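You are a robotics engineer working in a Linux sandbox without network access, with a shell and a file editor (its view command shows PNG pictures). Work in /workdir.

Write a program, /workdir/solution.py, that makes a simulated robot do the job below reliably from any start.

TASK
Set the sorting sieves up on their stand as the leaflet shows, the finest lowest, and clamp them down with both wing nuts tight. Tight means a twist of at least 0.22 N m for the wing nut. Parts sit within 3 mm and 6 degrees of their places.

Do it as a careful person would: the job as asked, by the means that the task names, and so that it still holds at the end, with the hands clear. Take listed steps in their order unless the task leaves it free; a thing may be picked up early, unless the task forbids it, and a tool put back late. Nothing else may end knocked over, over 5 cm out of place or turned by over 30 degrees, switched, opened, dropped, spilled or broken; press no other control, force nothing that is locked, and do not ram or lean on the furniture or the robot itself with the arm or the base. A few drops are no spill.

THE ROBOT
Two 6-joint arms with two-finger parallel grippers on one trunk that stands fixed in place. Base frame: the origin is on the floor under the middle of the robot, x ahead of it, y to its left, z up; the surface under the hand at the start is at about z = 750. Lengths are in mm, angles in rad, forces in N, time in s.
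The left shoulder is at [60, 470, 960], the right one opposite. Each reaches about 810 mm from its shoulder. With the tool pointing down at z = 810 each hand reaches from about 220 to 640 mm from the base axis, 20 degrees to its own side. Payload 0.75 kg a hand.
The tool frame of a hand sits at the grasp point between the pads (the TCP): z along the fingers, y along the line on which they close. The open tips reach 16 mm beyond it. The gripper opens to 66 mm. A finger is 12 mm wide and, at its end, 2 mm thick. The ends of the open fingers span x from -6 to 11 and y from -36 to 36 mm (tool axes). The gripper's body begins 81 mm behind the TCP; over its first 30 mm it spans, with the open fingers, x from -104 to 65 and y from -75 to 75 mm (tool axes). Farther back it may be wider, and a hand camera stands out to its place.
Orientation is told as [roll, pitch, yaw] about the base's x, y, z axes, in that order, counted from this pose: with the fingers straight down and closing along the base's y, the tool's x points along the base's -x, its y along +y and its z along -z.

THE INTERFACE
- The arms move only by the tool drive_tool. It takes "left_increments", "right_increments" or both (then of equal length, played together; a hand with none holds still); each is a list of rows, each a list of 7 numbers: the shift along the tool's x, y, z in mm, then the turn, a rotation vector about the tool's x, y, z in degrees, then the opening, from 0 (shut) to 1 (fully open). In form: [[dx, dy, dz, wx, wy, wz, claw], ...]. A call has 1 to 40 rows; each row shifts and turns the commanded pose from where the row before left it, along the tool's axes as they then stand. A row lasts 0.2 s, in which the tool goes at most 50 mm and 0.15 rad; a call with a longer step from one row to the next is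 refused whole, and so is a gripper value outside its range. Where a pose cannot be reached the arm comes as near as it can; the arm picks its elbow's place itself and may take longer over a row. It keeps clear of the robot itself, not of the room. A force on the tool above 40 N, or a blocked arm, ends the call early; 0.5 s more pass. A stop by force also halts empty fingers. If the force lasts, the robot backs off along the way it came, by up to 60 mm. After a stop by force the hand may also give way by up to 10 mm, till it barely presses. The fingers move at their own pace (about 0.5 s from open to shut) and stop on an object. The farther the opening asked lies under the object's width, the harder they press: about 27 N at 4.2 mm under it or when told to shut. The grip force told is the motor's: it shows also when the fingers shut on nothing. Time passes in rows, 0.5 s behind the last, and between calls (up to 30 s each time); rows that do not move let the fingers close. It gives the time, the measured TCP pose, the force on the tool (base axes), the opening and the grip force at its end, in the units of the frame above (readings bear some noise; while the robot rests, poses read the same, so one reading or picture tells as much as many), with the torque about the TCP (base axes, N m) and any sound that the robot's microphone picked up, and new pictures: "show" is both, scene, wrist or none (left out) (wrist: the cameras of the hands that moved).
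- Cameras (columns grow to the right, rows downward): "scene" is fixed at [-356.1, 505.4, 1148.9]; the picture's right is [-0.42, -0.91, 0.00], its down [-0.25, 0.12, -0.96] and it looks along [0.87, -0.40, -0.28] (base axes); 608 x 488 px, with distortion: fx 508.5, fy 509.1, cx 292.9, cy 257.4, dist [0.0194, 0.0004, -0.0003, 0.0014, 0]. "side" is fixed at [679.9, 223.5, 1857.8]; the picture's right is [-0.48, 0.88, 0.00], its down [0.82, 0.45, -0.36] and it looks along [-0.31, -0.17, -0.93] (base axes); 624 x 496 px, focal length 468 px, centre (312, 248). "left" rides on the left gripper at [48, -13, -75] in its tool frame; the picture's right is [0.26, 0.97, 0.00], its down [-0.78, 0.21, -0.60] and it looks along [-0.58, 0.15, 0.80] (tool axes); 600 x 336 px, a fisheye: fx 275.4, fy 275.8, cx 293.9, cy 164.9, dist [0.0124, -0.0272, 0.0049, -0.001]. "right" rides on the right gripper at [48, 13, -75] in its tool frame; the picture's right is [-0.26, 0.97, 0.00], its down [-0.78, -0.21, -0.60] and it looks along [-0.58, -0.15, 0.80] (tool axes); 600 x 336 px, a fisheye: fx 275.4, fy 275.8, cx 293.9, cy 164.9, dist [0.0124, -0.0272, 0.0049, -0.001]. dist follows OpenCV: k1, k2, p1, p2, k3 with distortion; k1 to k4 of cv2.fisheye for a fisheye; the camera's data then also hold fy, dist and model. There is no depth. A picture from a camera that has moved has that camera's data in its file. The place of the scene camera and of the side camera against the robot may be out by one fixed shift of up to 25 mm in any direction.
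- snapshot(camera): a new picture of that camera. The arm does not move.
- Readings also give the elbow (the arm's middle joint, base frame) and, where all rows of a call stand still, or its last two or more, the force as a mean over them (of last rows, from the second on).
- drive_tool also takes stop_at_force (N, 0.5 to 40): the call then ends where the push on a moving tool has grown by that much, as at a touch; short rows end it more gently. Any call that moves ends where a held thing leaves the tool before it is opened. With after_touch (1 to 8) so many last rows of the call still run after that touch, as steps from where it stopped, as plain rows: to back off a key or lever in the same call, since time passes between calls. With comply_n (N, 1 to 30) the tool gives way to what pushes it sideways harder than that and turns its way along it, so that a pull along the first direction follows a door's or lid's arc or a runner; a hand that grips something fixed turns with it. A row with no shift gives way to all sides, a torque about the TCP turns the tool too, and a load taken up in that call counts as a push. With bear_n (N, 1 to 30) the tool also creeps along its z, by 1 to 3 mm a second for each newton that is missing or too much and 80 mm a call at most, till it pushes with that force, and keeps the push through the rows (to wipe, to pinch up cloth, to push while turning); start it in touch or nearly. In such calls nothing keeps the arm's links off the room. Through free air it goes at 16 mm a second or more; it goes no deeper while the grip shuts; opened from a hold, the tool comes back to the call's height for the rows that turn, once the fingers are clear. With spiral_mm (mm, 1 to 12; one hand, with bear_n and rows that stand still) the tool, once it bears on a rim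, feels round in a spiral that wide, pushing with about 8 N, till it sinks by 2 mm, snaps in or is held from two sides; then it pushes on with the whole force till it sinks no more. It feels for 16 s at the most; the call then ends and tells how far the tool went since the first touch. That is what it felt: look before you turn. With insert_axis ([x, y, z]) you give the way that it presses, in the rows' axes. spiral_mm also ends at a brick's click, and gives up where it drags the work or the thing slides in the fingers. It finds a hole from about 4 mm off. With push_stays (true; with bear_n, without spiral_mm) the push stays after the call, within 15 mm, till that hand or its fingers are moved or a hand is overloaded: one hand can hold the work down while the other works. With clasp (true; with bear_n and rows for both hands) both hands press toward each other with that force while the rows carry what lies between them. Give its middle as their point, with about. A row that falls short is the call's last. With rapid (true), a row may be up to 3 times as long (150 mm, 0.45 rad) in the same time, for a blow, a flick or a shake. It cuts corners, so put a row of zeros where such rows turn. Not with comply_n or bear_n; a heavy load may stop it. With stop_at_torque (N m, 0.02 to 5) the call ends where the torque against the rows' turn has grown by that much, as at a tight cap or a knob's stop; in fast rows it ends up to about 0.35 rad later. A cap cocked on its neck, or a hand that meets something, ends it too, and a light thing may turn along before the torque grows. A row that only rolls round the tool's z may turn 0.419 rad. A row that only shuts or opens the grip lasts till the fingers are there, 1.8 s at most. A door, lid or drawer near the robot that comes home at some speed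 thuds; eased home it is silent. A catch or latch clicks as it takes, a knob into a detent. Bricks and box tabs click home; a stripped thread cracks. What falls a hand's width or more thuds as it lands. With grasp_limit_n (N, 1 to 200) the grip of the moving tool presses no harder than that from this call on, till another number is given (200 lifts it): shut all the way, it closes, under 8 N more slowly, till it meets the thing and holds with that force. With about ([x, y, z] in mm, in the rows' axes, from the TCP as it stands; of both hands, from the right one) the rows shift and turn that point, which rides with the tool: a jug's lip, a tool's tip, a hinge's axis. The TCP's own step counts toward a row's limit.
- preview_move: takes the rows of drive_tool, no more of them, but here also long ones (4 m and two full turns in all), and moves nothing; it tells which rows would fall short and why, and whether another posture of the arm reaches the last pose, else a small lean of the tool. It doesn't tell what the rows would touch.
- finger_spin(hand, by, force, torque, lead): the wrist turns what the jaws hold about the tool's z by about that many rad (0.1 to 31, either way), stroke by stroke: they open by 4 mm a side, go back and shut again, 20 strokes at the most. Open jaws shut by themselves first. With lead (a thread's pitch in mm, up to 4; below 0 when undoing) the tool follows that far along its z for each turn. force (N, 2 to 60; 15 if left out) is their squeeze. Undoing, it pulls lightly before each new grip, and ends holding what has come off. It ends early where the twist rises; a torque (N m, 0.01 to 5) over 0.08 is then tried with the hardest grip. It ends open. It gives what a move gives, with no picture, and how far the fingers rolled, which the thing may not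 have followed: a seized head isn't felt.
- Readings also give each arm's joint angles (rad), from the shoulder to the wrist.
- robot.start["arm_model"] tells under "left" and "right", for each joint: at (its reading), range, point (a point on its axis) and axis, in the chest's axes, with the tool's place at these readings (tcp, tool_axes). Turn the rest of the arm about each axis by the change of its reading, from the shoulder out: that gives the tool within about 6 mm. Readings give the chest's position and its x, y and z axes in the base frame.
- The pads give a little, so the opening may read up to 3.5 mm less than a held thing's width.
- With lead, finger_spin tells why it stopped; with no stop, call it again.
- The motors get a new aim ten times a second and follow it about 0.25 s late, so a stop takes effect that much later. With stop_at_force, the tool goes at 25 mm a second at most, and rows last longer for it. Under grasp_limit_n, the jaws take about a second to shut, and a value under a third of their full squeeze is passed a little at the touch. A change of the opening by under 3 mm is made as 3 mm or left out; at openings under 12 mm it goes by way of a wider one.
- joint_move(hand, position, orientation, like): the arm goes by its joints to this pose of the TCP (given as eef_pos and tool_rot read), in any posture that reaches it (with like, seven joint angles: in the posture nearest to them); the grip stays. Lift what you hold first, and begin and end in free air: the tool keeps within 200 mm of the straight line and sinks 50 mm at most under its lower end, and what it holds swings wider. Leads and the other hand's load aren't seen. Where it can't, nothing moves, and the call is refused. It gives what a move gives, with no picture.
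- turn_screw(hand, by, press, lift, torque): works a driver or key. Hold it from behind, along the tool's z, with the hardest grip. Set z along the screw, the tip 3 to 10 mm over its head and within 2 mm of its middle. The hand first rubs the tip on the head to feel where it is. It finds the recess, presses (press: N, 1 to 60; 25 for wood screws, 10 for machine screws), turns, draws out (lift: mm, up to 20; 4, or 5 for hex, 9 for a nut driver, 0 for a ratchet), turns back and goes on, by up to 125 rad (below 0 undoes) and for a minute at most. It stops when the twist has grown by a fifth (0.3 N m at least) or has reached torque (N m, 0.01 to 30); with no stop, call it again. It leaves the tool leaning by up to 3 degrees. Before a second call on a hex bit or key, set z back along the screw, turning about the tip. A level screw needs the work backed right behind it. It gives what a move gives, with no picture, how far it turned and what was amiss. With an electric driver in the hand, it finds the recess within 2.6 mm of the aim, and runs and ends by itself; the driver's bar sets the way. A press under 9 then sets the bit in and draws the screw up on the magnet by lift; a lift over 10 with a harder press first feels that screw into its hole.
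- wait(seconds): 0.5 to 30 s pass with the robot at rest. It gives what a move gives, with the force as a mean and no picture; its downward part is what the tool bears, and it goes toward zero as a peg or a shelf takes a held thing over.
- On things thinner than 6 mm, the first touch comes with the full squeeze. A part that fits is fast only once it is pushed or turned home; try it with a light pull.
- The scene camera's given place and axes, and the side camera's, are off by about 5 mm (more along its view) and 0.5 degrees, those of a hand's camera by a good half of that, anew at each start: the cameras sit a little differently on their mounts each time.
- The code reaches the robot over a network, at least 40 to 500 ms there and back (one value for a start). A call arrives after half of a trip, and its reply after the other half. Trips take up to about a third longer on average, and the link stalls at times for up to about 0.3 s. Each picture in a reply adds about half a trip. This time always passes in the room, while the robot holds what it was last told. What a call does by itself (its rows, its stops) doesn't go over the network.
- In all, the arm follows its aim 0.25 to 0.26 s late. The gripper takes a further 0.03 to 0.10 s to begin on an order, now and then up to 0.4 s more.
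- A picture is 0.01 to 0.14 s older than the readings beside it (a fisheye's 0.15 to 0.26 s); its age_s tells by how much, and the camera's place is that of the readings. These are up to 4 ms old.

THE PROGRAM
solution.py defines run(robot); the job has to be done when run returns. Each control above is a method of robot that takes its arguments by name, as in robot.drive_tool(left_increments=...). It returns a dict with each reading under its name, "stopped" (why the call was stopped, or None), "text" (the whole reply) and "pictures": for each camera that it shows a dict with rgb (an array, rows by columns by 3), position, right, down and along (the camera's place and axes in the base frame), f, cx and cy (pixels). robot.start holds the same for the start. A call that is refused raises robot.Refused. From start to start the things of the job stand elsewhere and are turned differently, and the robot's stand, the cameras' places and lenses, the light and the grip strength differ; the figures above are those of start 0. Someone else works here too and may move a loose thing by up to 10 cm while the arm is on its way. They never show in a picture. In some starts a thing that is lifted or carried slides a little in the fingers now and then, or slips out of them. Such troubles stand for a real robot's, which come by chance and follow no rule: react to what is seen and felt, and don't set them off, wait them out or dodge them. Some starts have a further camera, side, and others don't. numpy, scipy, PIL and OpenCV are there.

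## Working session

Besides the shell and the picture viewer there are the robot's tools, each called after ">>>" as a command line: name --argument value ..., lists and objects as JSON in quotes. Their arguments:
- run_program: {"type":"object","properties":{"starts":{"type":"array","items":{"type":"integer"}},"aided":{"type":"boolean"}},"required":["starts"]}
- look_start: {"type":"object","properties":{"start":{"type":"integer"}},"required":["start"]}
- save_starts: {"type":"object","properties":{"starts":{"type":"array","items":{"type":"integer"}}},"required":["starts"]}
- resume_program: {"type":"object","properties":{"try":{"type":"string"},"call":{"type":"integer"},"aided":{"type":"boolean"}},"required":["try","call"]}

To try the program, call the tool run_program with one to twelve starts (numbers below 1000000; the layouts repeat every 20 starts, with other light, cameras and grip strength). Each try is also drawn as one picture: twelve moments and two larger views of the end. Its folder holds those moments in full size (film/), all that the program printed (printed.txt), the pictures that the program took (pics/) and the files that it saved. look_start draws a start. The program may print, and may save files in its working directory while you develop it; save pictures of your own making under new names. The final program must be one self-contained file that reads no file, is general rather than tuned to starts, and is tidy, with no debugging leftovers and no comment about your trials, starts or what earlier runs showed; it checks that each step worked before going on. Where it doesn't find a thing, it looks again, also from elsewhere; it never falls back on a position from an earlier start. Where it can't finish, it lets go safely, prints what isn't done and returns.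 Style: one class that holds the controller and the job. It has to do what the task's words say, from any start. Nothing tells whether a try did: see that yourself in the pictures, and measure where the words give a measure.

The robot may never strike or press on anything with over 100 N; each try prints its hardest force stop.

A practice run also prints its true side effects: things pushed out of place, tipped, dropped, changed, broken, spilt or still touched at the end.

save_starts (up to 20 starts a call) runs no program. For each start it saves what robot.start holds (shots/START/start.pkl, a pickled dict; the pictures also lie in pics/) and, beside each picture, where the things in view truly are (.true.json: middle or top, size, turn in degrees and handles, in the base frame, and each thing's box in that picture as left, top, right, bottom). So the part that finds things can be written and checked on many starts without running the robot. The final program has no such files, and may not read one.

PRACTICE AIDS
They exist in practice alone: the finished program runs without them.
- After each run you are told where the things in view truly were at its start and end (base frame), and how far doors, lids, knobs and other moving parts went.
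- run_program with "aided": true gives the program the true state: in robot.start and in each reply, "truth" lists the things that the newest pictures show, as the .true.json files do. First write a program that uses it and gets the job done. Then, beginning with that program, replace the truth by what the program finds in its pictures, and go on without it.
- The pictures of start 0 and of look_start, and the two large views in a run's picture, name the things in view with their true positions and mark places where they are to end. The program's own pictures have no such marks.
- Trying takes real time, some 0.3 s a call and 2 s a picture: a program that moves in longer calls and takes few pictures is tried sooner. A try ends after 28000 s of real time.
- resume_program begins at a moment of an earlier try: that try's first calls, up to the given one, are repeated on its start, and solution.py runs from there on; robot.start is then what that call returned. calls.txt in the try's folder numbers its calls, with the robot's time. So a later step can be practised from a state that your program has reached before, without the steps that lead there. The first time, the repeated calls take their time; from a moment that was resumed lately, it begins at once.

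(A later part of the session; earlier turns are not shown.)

>>> run_program --starts '[100,101,102,103,104,105,106,107,108,109,110,111]'

```text
start 100: the program ran to its end; ended at 1492 s after 810 calls; force stops 0; side effects: none; picture: runs/036_start100/film.png
truly, at the start (base frame, mm): catch pan middle [480.0, -275.0, 776.0], turned -90.0 degrees; fine sieve middle [511.0, 133.0, 776.0], turned 83.0 degrees; medium sieve middle [366.0, -195.0, 776.0], turned -34.0 degrees; coarse sieve middle [373.0, 135.0, 776.0], turned 36.0 degrees; sieve lid middle [302.0, 296.0, 773.0], turned 116.0 degrees; clamp yoke middle [360.0, -20.0, 764.0], turned -90.0 degrees; wing nut middle [475.0, -138.0, 766.0], turned -56.0 degrees; wing nut middle [332.0, -308.0, 766.0], turned -174.0 degrees; sieve board middle [425.0, -20.0, 754.0], turned -90.0 degrees; sieve stand middle [475.0, -20.0, 838.0], turned -90.0 degrees; sieve leaflet middle [565.0, -490.0, 883.0], turned -165.0 degrees; cord lock barrel middle [595.0, 61.0, 758.0], turned 119.0 degrees; cord lock barrel middle [602.0, 87.0, 758.0], turned -33.0 degrees; cord lock barrel middle [608.0, 45.0, 758.0], turned 121.0 degrees; cord lock barrel middle [606.0, 147.0, 758.0], turned 106.0 degrees; cord lock barrel middle [616.0, 69.0, 758.0], turned 16.0 degrees
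truly, at the end (base frame, mm): catch pan middle [476.0, -18.0, 789.0], turned -45.0 degrees; fine sieve middle [476.0, -18.0, 817.0], turned 163.0 degrees; medium sieve middle [476.0, -19.0, 845.0], turned 145.0 degrees; coarse sieve middle [476.0, -19.0, 873.0], turned 108.0 degrees; sieve lid middle [475.0, -19.0, 899.0], turned -92.0 degrees; clamp yoke middle [475.0, -18.0, 899.0], turned -90.0 degrees; wing nut middle [475.0, -76.0, 913.0], turned 125.0 degrees; wing nut middle [475.0, 40.0, 913.0], turned 125.0 degrees; cord lock barrel middle [536.0, 352.0, 758.0], turned -149.0 degrees; sieve leaflet middle [565.0, -490.0, 883.0], turned -165.0 degrees; cord lock plunger middle [573.0, 335.0, 754.0], turned -53.0 degrees; cord lock barrel middle [576.0, 351.0, 758.0], turned 106.0 degrees; cord lock plunger middle [578.0, 311.0, 754.0], turned -29.0 degrees; cord lock barrel middle [583.0, 281.0, 758.0], turned 144.0 degrees; cord lock plunger middle [585.0, 301.0, 754.0], turned -143.0 degrees; cord lock barrel middle [593.0, 332.0, 758.0], turned -18.0 degrees
Setback: the right arm was stopped: stopped in row 31 (right hand): the held thing left the tool; the commanded pose is now the measured one.
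Done: the sieves are stacked and both wing nuts are tight.

start 101: the program ran to its end; ended at 1671 s after 926 calls; force stops 0; side effects: none; picture: runs/036_start101/film.png
truly, at the start (base frame, mm): catch pan middle [580.0, -175.0, 776.0], turned -90.0 degrees; fine sieve middle [450.0, 280.0, 776.0], turned -71.0 degrees; medium sieve middle [524.0, -58.0, 776.0], turned -3.0 degrees; coarse sieve middle [608.0, 324.0, 776.0], turned 85.0 degrees; sieve lid middle [458.0, 407.0, 773.0], turned -145.0 degrees; clamp yoke middle [464.0, 124.0, 764.0], turned -72.0 degrees; wing nut middle [454.0, -89.0, 766.0], turned 120.0 degrees; wing nut middle [422.0, -148.0, 766.0], turned -145.0 degrees; sieve board middle [525.0, 80.0, 754.0], turned -90.0 degrees; sieve stand middle [575.0, 80.0, 838.0], turned -90.0 degrees
truly, at the end (base frame, mm): catch pan middle [556.0, 80.0, 789.0], turned -41.0 degrees; fine sieve middle [556.0, 80.0, 817.0], turned -124.0 degrees; medium sieve middle [557.0, 80.0, 845.0], turned 45.0 degrees; coarse sieve middle [557.0, 80.0, 873.0], turned 104.0 degrees; sieve lid middle [557.0, 81.0, 899.0], turned 86.0 degrees; clamp yoke middle [556.0, 81.0, 899.0], turned -86.0 degrees; wing nut middle [551.0, 138.0, 913.0], turned 11.0 degrees; wing nut middle [560.0, 22.0, 913.0], turned 74.0 degrees; tall cupboard left door middle [258.0, -701.0, 956.0], turned to 0.0 degrees (shut 0.0, open 100.0); sieve leaflet middle [665.0, -390.0, 883.0], turned -165.0 degrees; sieve board middle [528.0, 79.0, 754.0], turned -90.0 degrees; sieve stand middle [555.0, 80.0, 838.0], turned -86.0 degrees; cord lock barrel middle [636.0, 452.0, 758.0], turned -149.0 degrees; cord lock barrel middle [683.0, 381.0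, 758.0], turned 144.0 degrees; cord lock barrel middle [676.0, 451.0, 758.0], turned 106.0 degrees
truly, parts that move: tall cupboard left door turns from 0 (shut) to 100 (open) degrees: 0 at the start, 0 to 0 on the way, 0 at the end
Setback: the wing nut is no longer where it was.
Done: the sieves are stacked and both wing nuts are tight.

start 102: the program ran to its end; ended at 1688 s after 849 calls; force stops 0; side effects: none; picture: runs/036_start102/film.png
truly, at the start (base frame, mm): catch pan middle [480.0, -275.0, 776.0], turned -90.0 degrees; fine sieve middle [327.0, 209.0, 776.0], turned 41.0 degrees; medium sieve middle [303.0, -253.0, 775.0], turned 99.0 degrees; coarse sieve middle [488.0, 184.0, 776.0], turned -44.0 degrees; sieve lid middle [311.0, 321.0, 771.0], turned 7.0 degrees; clamp yoke middle [341.0, -19.0, 764.0], turned -132.0 degrees; wing nut middle [498.0, -176.0, 766.0], turned 37.0 degrees; wing nut middle [405.0, -264.0, 766.0], turned 65.0 degrees; sieve board middle [425.0, -20.0, 754.0], turned -90.0 degrees; sieve stand middle [475.0, -20.0, 838.0], turned -90.0 degrees; cord lock barrel middle [595.0, 61.0, 758.0], turned 119.0 degrees; cord lock barrel middle [602.0, 87.0, 758.0], turned -33.0 degrees; cord lock barrel middle [606.0, 147.0, 758.0], turned 106.0 degrees; cord lock barrel middle [608.0, 45.0, 758.0], turned 121.0 degrees; cord lock barrel middle [615.0, 108.0, 758.0], turned 82.0 degrees; cord lock barrel middle [616.0, 69.0, 758.0], turned 16.0 degrees
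truly, at the end (base frame, mm): catch pan middle [474.0, -20.0, 789.0], turned -47.0 degrees; fine sieve middle [475.0, -19.0, 817.0], turned -44.0 degrees; medium sieve middle [475.0, -19.0, 845.0], turned -82.0 degrees; coarse sieve middle [474.0, -19.0, 872.0], turned -14.0 degrees; sieve lid middle [473.0, -19.0, 898.0], turned 66.0 degrees; clamp yoke middle [475.0, -19.0, 899.0], turned -90.0 degrees; wing nut middle [474.0, 38.0, 914.0], turned -28.0 degrees; wing nut middle [473.0, -78.0, 912.0], turned 163.0 degrees; cord lock barrel middle [536.0, 352.0, 758.0], turned -149.0 degrees; sieve leaflet middle [565.0, -490.0, 883.0], turned -165.0 degrees; cord lock plunger middle [573.0, 335.0, 754.0], turned -53.0 degrees; cord lock barrel middle [576.0, 351.0, 758.0], turned 106.0 degrees; cord lock plunger middle [578.0, 311.0, 754.0], turned -29.0 degrees; cord lock barrel middle [583.0, 281.0, 758.0], turned 144.0 degrees; cord lock plunger middle [585.0, 301.0, 754.0], turned -143.0 degrees; cord lock barrel middle [593.0, 332.0, 758.0], turned -18.0 degrees
Setback: the sieve lid is no longer where it was.
Setback: the right hand has no hold of the wing nut.
Done: the sieves are stacked and both wing nuts are tight.

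start 103: the program ran to its end; ended at 1820 s after 880 calls; force stops 0; side effects: none; picture: runs/036_start103/film.png
truly, at the start (base frame, mm): catch pan middle [498.0, -208.0, 776.0], turned -14.0 degrees; fine sieve middle [458.0, 177.0, 776.0], turned -107.0 degrees; medium sieve middle [373.0, -112.0, 776.0], turned 143.0 degrees; coarse sieve middle [574.0, 248.0, 776.0], turned -173.0 degrees; sieve lid middle [393.0, 316.0, 774.0], turned 155.0 degrees; clamp yoke middle [410.0, 30.0, 764.0], turned -90.0 degrees; wing nut middle [451.0, -101.0, 766.0], turned 97.0 degrees; wing nut middle [364.0, 36.0, 766.0], turned 85.0 degrees; sieve board middle [475.0, 30.0, 754.0], turned -90.0 degrees; sieve stand middle [525.0, 30.0, 838.0], turned -90.0 degrees; sieve leaflet middle [615.0, -440.0, 883.0], turned -165.0 degrees; cord lock plunger middle [627.0, 112.0, 754.0], turned -98.0 degrees; cord lock plunger middle [635.0, 125.0, 754.0], turned -100.0 degrees; cord lock plunger middle [633.0, 170.0, 754.0], turned 10.0 degrees; cord lock plunger middle [636.0, 146.0, 754.0], turned 163.0 degrees; cord lock plunger middle [635.0, 96.0, 754.0], turned -74.0 degrees
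truly, at the end (base frame, mm): catch pan middle [508.0, 27.0, 789.0], turned 47.0 degrees; fine sieve middle [509.0, 26.0, 817.0], turned -21.0 degrees; medium sieve middle [509.0, 26.0, 845.0], turned -163.0 degrees; coarse sieve middle [508.0, 27.0, 873.0], turned -159.0 degrees; sieve lid middle [508.0, 27.0, 899.0], turned -120.0 degrees; clamp yoke middle [507.0, 27.0, 899.0], turned -92.0 degrees; wing nut middle [505.0, -30.0, 913.0], turned 67.0 degrees; wing nut middle [510.0, 85.0, 913.0], turned -7.0 degrees; sieve leaflet middle [615.0, -440.0, 883.0], turned -165.0 degrees; cord lock barrel middle [586.0, 402.0, 758.0], turned -149.0 degrees; cord lock plunger middle [623.0, 385.0, 754.0], turned -53.0 degrees; cord lock plunger middle [628.0, 361.0, 754.0], turned -29.0 degrees; cord lock barrel middle [626.0, 401.0, 758.0], turned 106.0 degrees; cord lock barrel middle [633.0, 331.0, 758.0], turned 144.0 degrees; cord lock plunger middle [628.0, 282.0, 754.0], turned 30.0 degrees; cord lock plunger middle [634.0, 300.0, 754.0], turned 64.0 degrees
truly, parts that move: tall cupboard left door turns from 0 (shut) to 100 (open) degrees: 0 at the start, 0 to 0 on the way, 0 at the end
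Setback: the wing nut has not stayed where it was put.
Done: the sieves are stacked and both wing nuts are tight.

start 104: the program ran to its end; ended at 1875 s after 887 calls; force stops 0; side effects: none; picture: runs/036_start104/film.png
truly, at the start (base frame, mm): catch pan middle [580.0, -225.0, 776.0], turned -90.0 degrees; fine sieve middle [447.0, 160.0, 776.0], turned -83.0 degrees; medium sieve middle [425.0, -114.0, 776.0], turned 18.0 degrees; coarse sieve middle [580.0, 285.0, 776.0], turned -15.0 degrees; sieve lid middle [469.0, 314.0, 774.0], turned 28.0 degrees; clamp yoke middle [460.0, 30.0, 764.0], turned -90.0 degrees; wing nut middle [639.0, 202.0, 766.0], turned 57.0 degrees; wing nut middle [498.0, -92.0, 766.0], turned -98.0 degrees; sieve board middle [525.0, 30.0, 754.0], turned -90.0 degrees; sieve stand middle [575.0, 30.0, 838.0], turned -90.0 degrees; cord lock barrel middle [695.0, 111.0, 758.0], turned 119.0 degrees; cord lock barrel middle [702.0, 137.0, 758.0], turned -33.0 degrees
truly, at the end (base frame, mm): catch pan middle [562.0, 30.0, 789.0], turned -46.0 degrees; fine sieve middle [563.0, 30.0, 817.0], turned 11.0 degrees; medium sieve middle [564.0, 31.0, 845.0], turned 80.0 degrees; coarse sieve middle [564.0, 30.0, 873.0], turned 15.0 degrees; sieve lid middle [564.0, 30.0, 899.0], turned 120.0 degrees; clamp yoke middle [563.0, 31.0, 899.0], turned -89.0 degrees; wing nut middle [561.0, 88.0, 913.0], turned 44.0 degrees; wing nut middle [563.0, -28.0, 913.0], turned 85.0 degrees; sieve leaflet middle [665.0, -440.0, 883.0], turned -165.0 degrees; cord lock barrel middle [636.0, 402.0, 758.0], turned -149.0 degrees; tall cupboard left door middle [258.0, -751.0, 956.0], turned to 0.0 degrees (shut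 0.0, open 100.0); cord lock barrel middle [676.0, 401.0, 758.0], turned 106.0 degrees; cord lock barrel middle [683.0, 331.0, 758.0], turned 144.0 degrees; sieve board middle [536.0, 29.0, 754.0], turned -90.0 degrees
truly, parts that move: tall cupboard left door turns from 0 (shut) to 100 (open) degrees: 0 at the start, 0 to 0 on the way, 0 at the end
Done: the sieves are stacked and both wing nuts are tight.

start 105: the program ran to its end; ended at 1436 s after 777 calls; force stops 0; side effects: none; picture: runs/036_start105/film.png
truly, at the start (base frame, mm): catch pan middle [475.0, -261.0, 776.0], turned 177.0 degrees; fine sieve middle [320.0, 109.0, 776.0], turned -121.0 degrees; medium sieve middle [357.0, -227.0, 776.0], turned -134.0 degrees; coarse sieve middle [480.0, 185.0, 776.0], turned -15.0 degrees; sieve lid middle [345.0, 233.0, 774.0], turned -117.0 degrees; clamp yoke middle [360.0, -70.0, 764.0], turned -90.0 degrees; wing nut middle [488.0, 82.0, 766.0], turned -126.0 degrees; wing nut middle [384.0, -349.0, 766.0], turned -84.0 degrees; sieve board middle [425.0, -70.0, 754.0], turned -90.0 degrees; sieve stand middle [475.0, -70.0, 838.0], turned -90.0 degrees; cord lock plunger middle [583.0, 70.0, 754.0], turned 10.0 degrees; cord lock plunger middle [584.0, 92.0, 754.0], turned -132.0 degrees; cord lock plunger middle [586.0, 46.0, 754.0], turned 163.0 degrees; cord lock plunger middle [594.0, 108.0, 754.0], turned 66.0 degrees; cord lock plunger middle [585.0, 25.0, 754.0], turned -100.0 degrees; cord lock plunger middle [598.0, 62.0, 754.0], turned 68.0 degrees
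truly, at the end (base frame, mm): catch pan middle [462.0, -68.0, 789.0], turned 130.0 degrees; fine sieve middle [463.0, -68.0, 817.0], turned 147.0 degrees; medium sieve middle [463.0, -69.0, 845.0], turned 43.0 degrees; coarse sieve middle [463.0, -69.0, 873.0], turned 25.0 degrees; sieve lid middle [462.0, -70.0, 899.0], turned 0.0 degrees; clamp yoke middle [462.0, -69.0, 899.0], turned -93.0 degrees; wing nut middle [465.0, -11.0, 913.0], turned -16.0 degrees; wing nut middle [458.0, -126.0, 913.0], turned 160.0 degrees; cord lock barrel middle [536.0, 302.0, 758.0], turned -149.0 degrees; cord lock barrel middle [576.0, 301.0, 758.0], turned 106.0 degrees; sieve leaflet middle [565.0, -540.0, 883.0], turned -165.0 degrees; cord lock plunger middle [578.0, 261.0, 754.0], turned -29.0 degrees; sieve board middle [426.0, -70.0, 754.0], turned -90.0 degrees; cord lock barrel middle [593.0, 282.0, 758.0], turned -18.0 degrees; cord lock plunger middle [585.0, 251.0, 754.0], turned -143.0 degrees; cord lock barrel middle [583.0, 231.0, 758.0], turned 144.0 degrees
Done: the sieves are stacked and both wing nuts are tight.

start 106: the program ran to its end; ended at 1888 s after 980 calls; force stops 0; side effects: none; picture: runs/036_start106/film.png
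truly, at the start (base frame, mm): catch pan middle [530.0, -325.0, 776.0], turned -90.0 degrees; fine sieve middle [425.0, 75.0, 776.0], turned -65.0 degrees; medium sieve middle [377.0, -214.0, 776.0], turned -139.0 degrees; coarse sieve middle [549.0, 153.0, 776.0], turned 87.0 degrees; sieve lid middle [459.0, 350.0, 765.0], turned 12.0 degrees; clamp yoke middle [410.0, -70.0, 764.0], turned -90.0 degrees; wing nut middle [455.0, -318.0, 766.0], turned 104.0 degrees; wing nut middle [380.0, -323.0, 766.0], turned -114.0 degrees; sieve board middle [475.0, -70.0, 754.0], turned -90.0 degrees; sieve stand middle [525.0, -70.0, 838.0], turned -90.0 degrees; cord lock plunger middle [634.0, 92.0, 754.0], turned -132.0 degrees; cord lock barrel middle [645.0, 11.0, 758.0], turned 119.0 degrees; cord lock barrel middle [652.0, 37.0, 758.0], turned -33.0 degrees; cord lock barrel middle [656.0, 97.0, 758.0], turned 106.0 degrees; cord lock barrel middle [658.0, -5.0, 758.0], turned 121.0 degrees; cord lock barrel middle [665.0, 58.0, 758.0], turned 82.0 degrees
truly, at the end (base frame, mm): catch pan middle [509.0, -73.0, 789.0], turned -63.0 degrees; fine sieve middle [509.0, -74.0, 817.0], turned -107.0 degrees; medium sieve middle [508.0, -74.0, 845.0], turned -41.0 degrees; coarse sieve middle [508.0, -75.0, 873.0], turned 130.0 degrees; sieve lid middle [508.0, -75.0, 899.0], turned -106.0 degrees; clamp yoke middle [509.0, -74.0, 899.0], turned -92.0 degrees; wing nut middle [507.0, -131.0, 913.0], turned -122.0 degrees; wing nut middle [510.0, -15.0, 913.0], turned -50.0 degrees; cord lock barrel middle [586.0, 302.0, 758.0], turned -149.0 degrees; sieve board middle [471.0, -70.0, 754.0], turned -90.0 degrees; sieve leaflet middle [600.0, -548.0, 883.0], turned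 -165.0 degrees; sieve stand middle [509.0, -73.0, 838.0], turned -91.0 degrees; cord lock barrel middle [626.0, 301.0, 758.0], turned 106.0 degrees; cord lock barrel middle [643.0, 282.0, 758.0], turned -18.0 degrees; cord lock barrel middle [633.0, 231.0, 758.0], turned 144.0 degrees; cord lock barrel middle [654.0, 233.0, 758.0], turned -47.0 degrees
Setback: the left arm does not reach that far.
Setback: the wing nut has not stayed where it was put.
Setback: the right arm was stopped: stopped in row 12 (right hand): the held thing left the tool; the commanded pose is now the measured one.
Done: the sieves are stacked and both wing nuts are tight.

start 107: the program ran to its end; ended at 1617 s after 884 calls; force stops 0; side effects: none; picture: runs/036_start107/film.png
truly, at the start (base frame, mm): catch pan middle [530.0, -325.0, 776.0], turned -90.0 degrees; fine sieve middle [361.0, 103.0, 776.0], turned 23.0 degrees; medium sieve middle [403.0, -228.0, 776.0], turned 103.0 degrees; coarse sieve middle [545.0, 140.0, 776.0], turned -117.0 degrees; sieve lid middle [408.0, 254.0, 774.0], turned -60.0 degrees; clamp yoke middle [368.0, -37.0, 764.0], turned 95.0 degrees; wing nut middle [552.0, -234.0, 766.0], turned 87.0 degrees; wing nut middle [443.0, -80.0, 766.0], turned -31.0 degrees; sieve board middle [475.0, -70.0, 754.0], turned -90.0 degrees; sieve stand middle [525.0, -70.0, 838.0], turned -90.0 degrees; cord lock barrel middle [645.0, 11.0, 758.0], turned 119.0 degrees; cord lock barrel middle [652.0, 37.0, 758.0], turned -33.0 degrees; cord lock barrel middle [656.0, 97.0, 758.0], turned 106.0 degrees; cord lock barrel middle [665.0, 58.0, 758.0], turned 82.0 degrees; cord lock barrel middle [658.0, -5.0, 758.0], turned 121.0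 degrees; cord lock barrel middle [667.0, 78.0, 758.0], turned 81.0 degrees
truly, at the end (base frame, mm): catch pan middle [507.0, -74.0, 789.0], turned -47.0 degrees; fine sieve middle [507.0, -74.0, 817.0], turned -25.0 degrees; medium sieve middle [508.0, -74.0, 845.0], turned -1.0 degrees; coarse sieve middle [509.0, -75.0, 873.0], turned -90.0 degrees; sieve lid middle [509.0, -75.0, 899.0], turned 162.0 degrees; clamp yoke middle [508.0, -74.0, 899.0], turned 88.0 degrees; wing nut middle [505.0, -132.0, 913.0], turned 47.0 degrees; wing nut middle [509.0, -16.0, 913.0], turned 127.0 degrees; cord lock barrel middle [586.0, 302.0, 758.0], turned -149.0 degrees; sieve stand middle [507.0, -74.0, 838.0], turned -92.0 degrees; cord lock barrel middle [626.0, 301.0, 758.0], turned 106.0 degrees; sieve board middle [487.0, -69.0, 754.0], turned -90.0 degrees; sieve leaflet middle [630.0, -539.0, 883.0], turned -165.0 degrees; cord lock barrel middle [643.0, 282.0, 758.0], turned -18.0 degrees; cord lock barrel middle [633.0, 231.0, 758.0], turned 144.0 degrees; cord lock barrel middle [654.0, 233.0, 758.0], turned -47.0 degrees
Done: the sieves are stacked and both wing nuts are tight.

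start 108: the program ran to its end; ended at 1805 s after 853 calls; force stops 0; side effects: none; picture: runs/036_start108/film.png
truly, at the start (base frame, mm): catch pan middle [580.0, -275.0, 776.0], turned -90.0 degrees; fine sieve middle [475.0, 125.0, 776.0], turned -65.0 degrees; medium sieve middle [475.0, -170.0, 776.0], turned -40.0 degrees; coarse sieve middle [590.0, 228.0, 776.0], turned 5.0 degrees; sieve lid middle [474.0, 267.0, 774.0], turned 85.0 degrees; clamp yoke middle [460.0, -20.0, 764.0], turned -90.0 degrees; wing nut middle [515.0, -280.0, 766.0], turned -81.0 degrees; wing nut middle [440.0, -300.0, 766.0], turned -81.0 degrees; sieve board middle [525.0, -20.0, 754.0], turned -90.0 degrees; sieve stand middle [575.0, -20.0, 838.0], turned -90.0 degrees; cord lock barrel middle [695.0, 61.0, 758.0], turned 119.0 degrees; cord lock barrel middle [702.0, 87.0, 758.0], turned -33.0 degrees; cord lock barrel middle [706.0, 147.0, 758.0], turned 106.0 degrees; cord lock barrel middle [708.0, 45.0, 758.0], turned 121.0 degrees; cord lock barrel middle [715.0, 108.0, 758.0], turned 82.0 degrees; cord lock barrel middle [716.0, 69.0, 758.0], turned 16.0 degrees
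truly, at the end (base frame, mm): catch pan middle [560.0, -22.0, 789.0], turned -31.0 degrees; fine sieve middle [561.0, -23.0, 817.0], turned 25.0 degrees; medium sieve middle [562.0, -23.0, 845.0], turned -115.0 degrees; coarse sieve middle [561.0, -23.0, 873.0], turned 53.0 degrees; sieve lid middle [561.0, -21.0, 899.0], turned 144.0 degrees; clamp yoke middle [561.0, -23.0, 899.0], turned -92.0 degrees; wing nut middle [558.0, -80.0, 913.0], turned 61.0 degrees; wing nut middle [562.0, 36.0, 913.0], turned 125.0 degrees; cord lock barrel middle [636.0, 352.0, 758.0], turned -149.0 degrees; sieve leaflet middle [665.0, -490.0, 883.0], turned -165.0 degrees; cord lock barrel middle [676.0, 351.0, 758.0], turned 106.0 degrees; cord lock barrel middle [683.0, 281.0, 758.0], turned 144.0 degrees; cord lock barrel middle [693.0, 332.0, 758.0], turned -18.0 degrees
Setback: the coarse sieve is no longer where it was.
Done: the sieves are stacked and both wing nuts are tight.

start 109: the program ran to its end; ended at 1315 s after 724 calls; force stops 0; side effects: none; picture: runs/036_start109/film.png
truly, at the start (base frame, mm): catch pan middle [480.0, -275.0, 776.0], turned -90.0 degrees; fine sieve middle [355.0, 128.0, 776.0], turned -65.0 degrees; medium sieve middle [352.0, -169.0, 776.0], turned 30.0 degrees; coarse sieve middle [491.0, 239.0, 776.0], turned -60.0 degrees; sieve lid middle [353.0, 319.0, 771.0], turned 22.0 degrees; clamp yoke middle [360.0, -20.0, 764.0], turned -90.0 degrees; wing nut middle [461.0, 130.0, 766.0], turned -132.0 degrees; wing nut middle [378.0, -310.0, 766.0], turned -107.0 degrees; sieve board middle [425.0, -20.0, 754.0], turned -90.0 degrees; sieve stand middle [475.0, -20.0, 838.0], turned -90.0 degrees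; cord lock plunger middle [583.0, 120.0, 754.0], turned 10.0 degrees; cord lock plunger middle [584.0, 142.0, 754.0], turned -132.0 degrees; cord lock plunger middle [577.0, 62.0, 754.0], turned -98.0 degrees; cord lock plunger middle [586.0, 96.0, 754.0], turned 163.0 degrees; cord lock plunger middle [585.0, 75.0, 754.0], turned -100.0 degrees; cord lock plunger middle [594.0, 158.0, 754.0], turned 66.0 degrees
truly, at the end (base frame, mm): catch pan middle [475.0, -20.0, 789.0], turned -46.0 degrees; fine sieve middle [475.0, -20.0, 817.0], turned 58.0 degrees; medium sieve middle [475.0, -20.0, 845.0], turned -81.0 degrees; coarse sieve middle [475.0, -20.0, 873.0], turned -12.0 degrees; sieve lid middle [475.0, -20.0, 899.0], turned 156.0 degrees; clamp yoke middle [474.0, -20.0, 899.0], turned -90.0 degrees; wing nut middle [474.0, 38.0, 913.0], turned -54.0 degrees; wing nut middle [474.0, -78.0, 913.0], turned -50.0 degrees; cord lock barrel middle [536.0, 352.0, 758.0], turned -149.0 degrees; sieve leaflet middle [565.0, -490.0, 883.0], turned -165.0 degrees; cord lock plunger middle [573.0, 335.0, 754.0], turned -53.0 degrees; cord lock barrel middle [576.0, 351.0, 758.0], turned 106.0 degrees; cord lock plunger middle [578.0, 311.0, 754.0], turned -29.0 degrees; cord lock barrel middle [583.0, 281.0, 758.0], turned 144.0 degrees; cord lock plunger middle [585.0, 301.0, 754.0], turned -143.0 degrees; cord lock barrel middle [593.0, 332.0, 758.0], turned -18.0 degrees
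Done: the sieves are stacked and both wing nuts are tight.

start 110: the program ran to its end; ended at 1712 s after 816 calls; force stops 0; side effects: none; picture: runs/036_start110/film.png
truly, at the start (base frame, mm): catch pan middle [530.0, -225.0, 776.0], turned -90.0 degrees; fine sieve middle [352.0, 247.0, 775.0], turned 62.0 degrees; medium sieve middle [395.0, -135.0, 776.0], turned -109.0 degrees; coarse sieve middle [467.0, 284.0, 776.0], turned 7.0 degrees; sieve lid middle [353.0, 361.0, 772.0], turned -107.0 degrees; clamp yoke middle [410.0, 30.0, 764.0], turned -90.0 degrees; wing nut middle [518.0, 193.0, 766.0], turned -25.0 degrees; wing nut middle [386.0, -216.0, 766.0], turned 61.0 degrees; sieve board middle [475.0, 30.0, 754.0], turned -90.0 degrees; sieve stand middle [525.0, 30.0, 838.0], turned -90.0 degrees; cord lock plunger middle [635.0, 96.0, 754.0], turned -74.0 degrees; cord lock plunger middle [627.0, 112.0, 754.0], turned -98.0 degrees; cord lock plunger middle [633.0, 170.0, 754.0], turned 10.0 degrees; cord lock plunger middle [634.0, 192.0, 754.0], turned -132.0 degrees; cord lock plunger middle [636.0, 146.0, 754.0], turned 163.0 degrees; cord lock plunger middle [635.0, 125.0, 754.0], turned -100.0 degrees
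truly, at the end (base frame, mm): catch pan middle [510.0, 28.0, 789.0], turned -32.0 degrees; fine sieve middle [511.0, 28.0, 817.0], turned -120.0 degrees; medium sieve middle [511.0, 27.0, 845.0], turned -54.0 degrees; coarse sieve middle [511.0, 28.0, 873.0], turned 64.0 degrees; sieve lid middle [511.0, 28.0, 899.0], turned 74.0 degrees; clamp yoke middle [510.0, 29.0, 899.0], turned -92.0 degrees; wing nut middle [512.0, 87.0, 913.0], turned -16.0 degrees; wing nut middle [508.0, -29.0, 913.0], turned -64.0 degrees; sieve leaflet middle [615.0, -440.0, 883.0], turned -165.0 degrees; cord lock barrel middle [586.0, 402.0, 758.0], turned -149.0 degrees; cord lock plunger middle [623.0, 385.0, 754.0], turned -53.0 degrees; cord lock plunger middle [628.0, 361.0, 754.0], turned -29.0 degrees; cord lock barrel middle [626.0, 401.0, 758.0], turned 106.0 degrees; cord lock barrel middle [633.0, 331.0, 758.0], turned 144.0 degrees; cord lock plunger middle [628.0, 282.0, 754.0], turned 30.0 degrees; cord lock plunger middle [634.0, 300.0, 754.0], turned 64.0 degrees
Done: the sieves are stacked and both wing nuts are tight.

start 111: the program ran to its end; ended at 1607 s after 702 calls; force stops 0; side effects: none; picture: runs/036_start111/film.png
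truly, at the start (base frame, mm): catch pan middle [480.0, -275.0, 776.0], turned -90.0 degrees; fine sieve middle [312.0, 131.0, 776.0], turned 152.0 degrees; medium sieve middle [364.0, -170.0, 776.0], turned -44.0 degrees; coarse sieve middle [534.0, 205.0, 776.0], turned 177.0 degrees; sieve lid middle [318.0, 307.0, 773.0], turned -25.0 degrees; clamp yoke middle [360.0, -20.0, 764.0], turned -90.0 degrees; wing nut middle [456.0, 103.0, 766.0], turned -130.0 degrees; wing nut middle [320.0, -308.0, 766.0], turned -59.0 degrees; sieve board middle [425.0, -20.0, 754.0], turned -90.0 degrees; sieve stand middle [475.0, -20.0, 838.0], turned -90.0 degrees; sieve leaflet middle [565.0, -490.0, 883.0], turned -165.0 degrees; cord lock plunger middle [577.0, 62.0, 754.0], turned -98.0 degrees; cord lock barrel middle [606.0, 147.0, 758.0], turned 106.0 degrees; cord lock barrel middle [602.0, 87.0, 758.0], turned -33.0 degrees; cord lock barrel middle [595.0, 61.0, 758.0], turned 119.0 degrees; cord lock barrel middle [612.0, 175.0, 758.0], turned 134.0 degrees
truly, at the end (base frame, mm): catch pan middle [475.0, -20.0, 789.0], turned -45.0 degrees; fine sieve middle [475.0, -19.0, 817.0], turned -83.0 degrees; medium sieve middle [476.0, -20.0, 845.0], turned -164.0 degrees; coarse sieve middle [476.0, -20.0, 873.0], turned -153.0 degrees; sieve lid middle [475.0, -20.0, 899.0], turned 113.0 degrees; clamp yoke middle [474.0, -20.0, 899.0], turned -90.0 degrees; wing nut middle [475.0, 38.0, 913.0], turned -75.0 degrees; wing nut middle [475.0, -78.0, 913.0], turned 133.0 degrees; cord lock barrel middle [536.0, 352.0, 758.0], turned -149.0 degrees; sieve leaflet middle [565.0, -490.0, 883.0], turned -165.0 degrees; cord lock barrel middle [576.0, 351.0, 758.0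], turned 106.0 degrees; cord lock barrel middle [583.0, 281.0, 758.0], turned 144.0 degrees; cord lock barrel middle [593.0, 332.0, 758.0], turned -18.0 degrees; cord lock plunger middle [584.0, 250.0, 754.0], turned 64.0 degrees; cord lock plunger middle [578.0, 232.0, 754.0], turned 30.0 degrees; cord lock barrel middle [604.0, 283.0, 758.0], turned -47.0 degrees
Done: the sieves are stacked and both wing nuts are tight.
```

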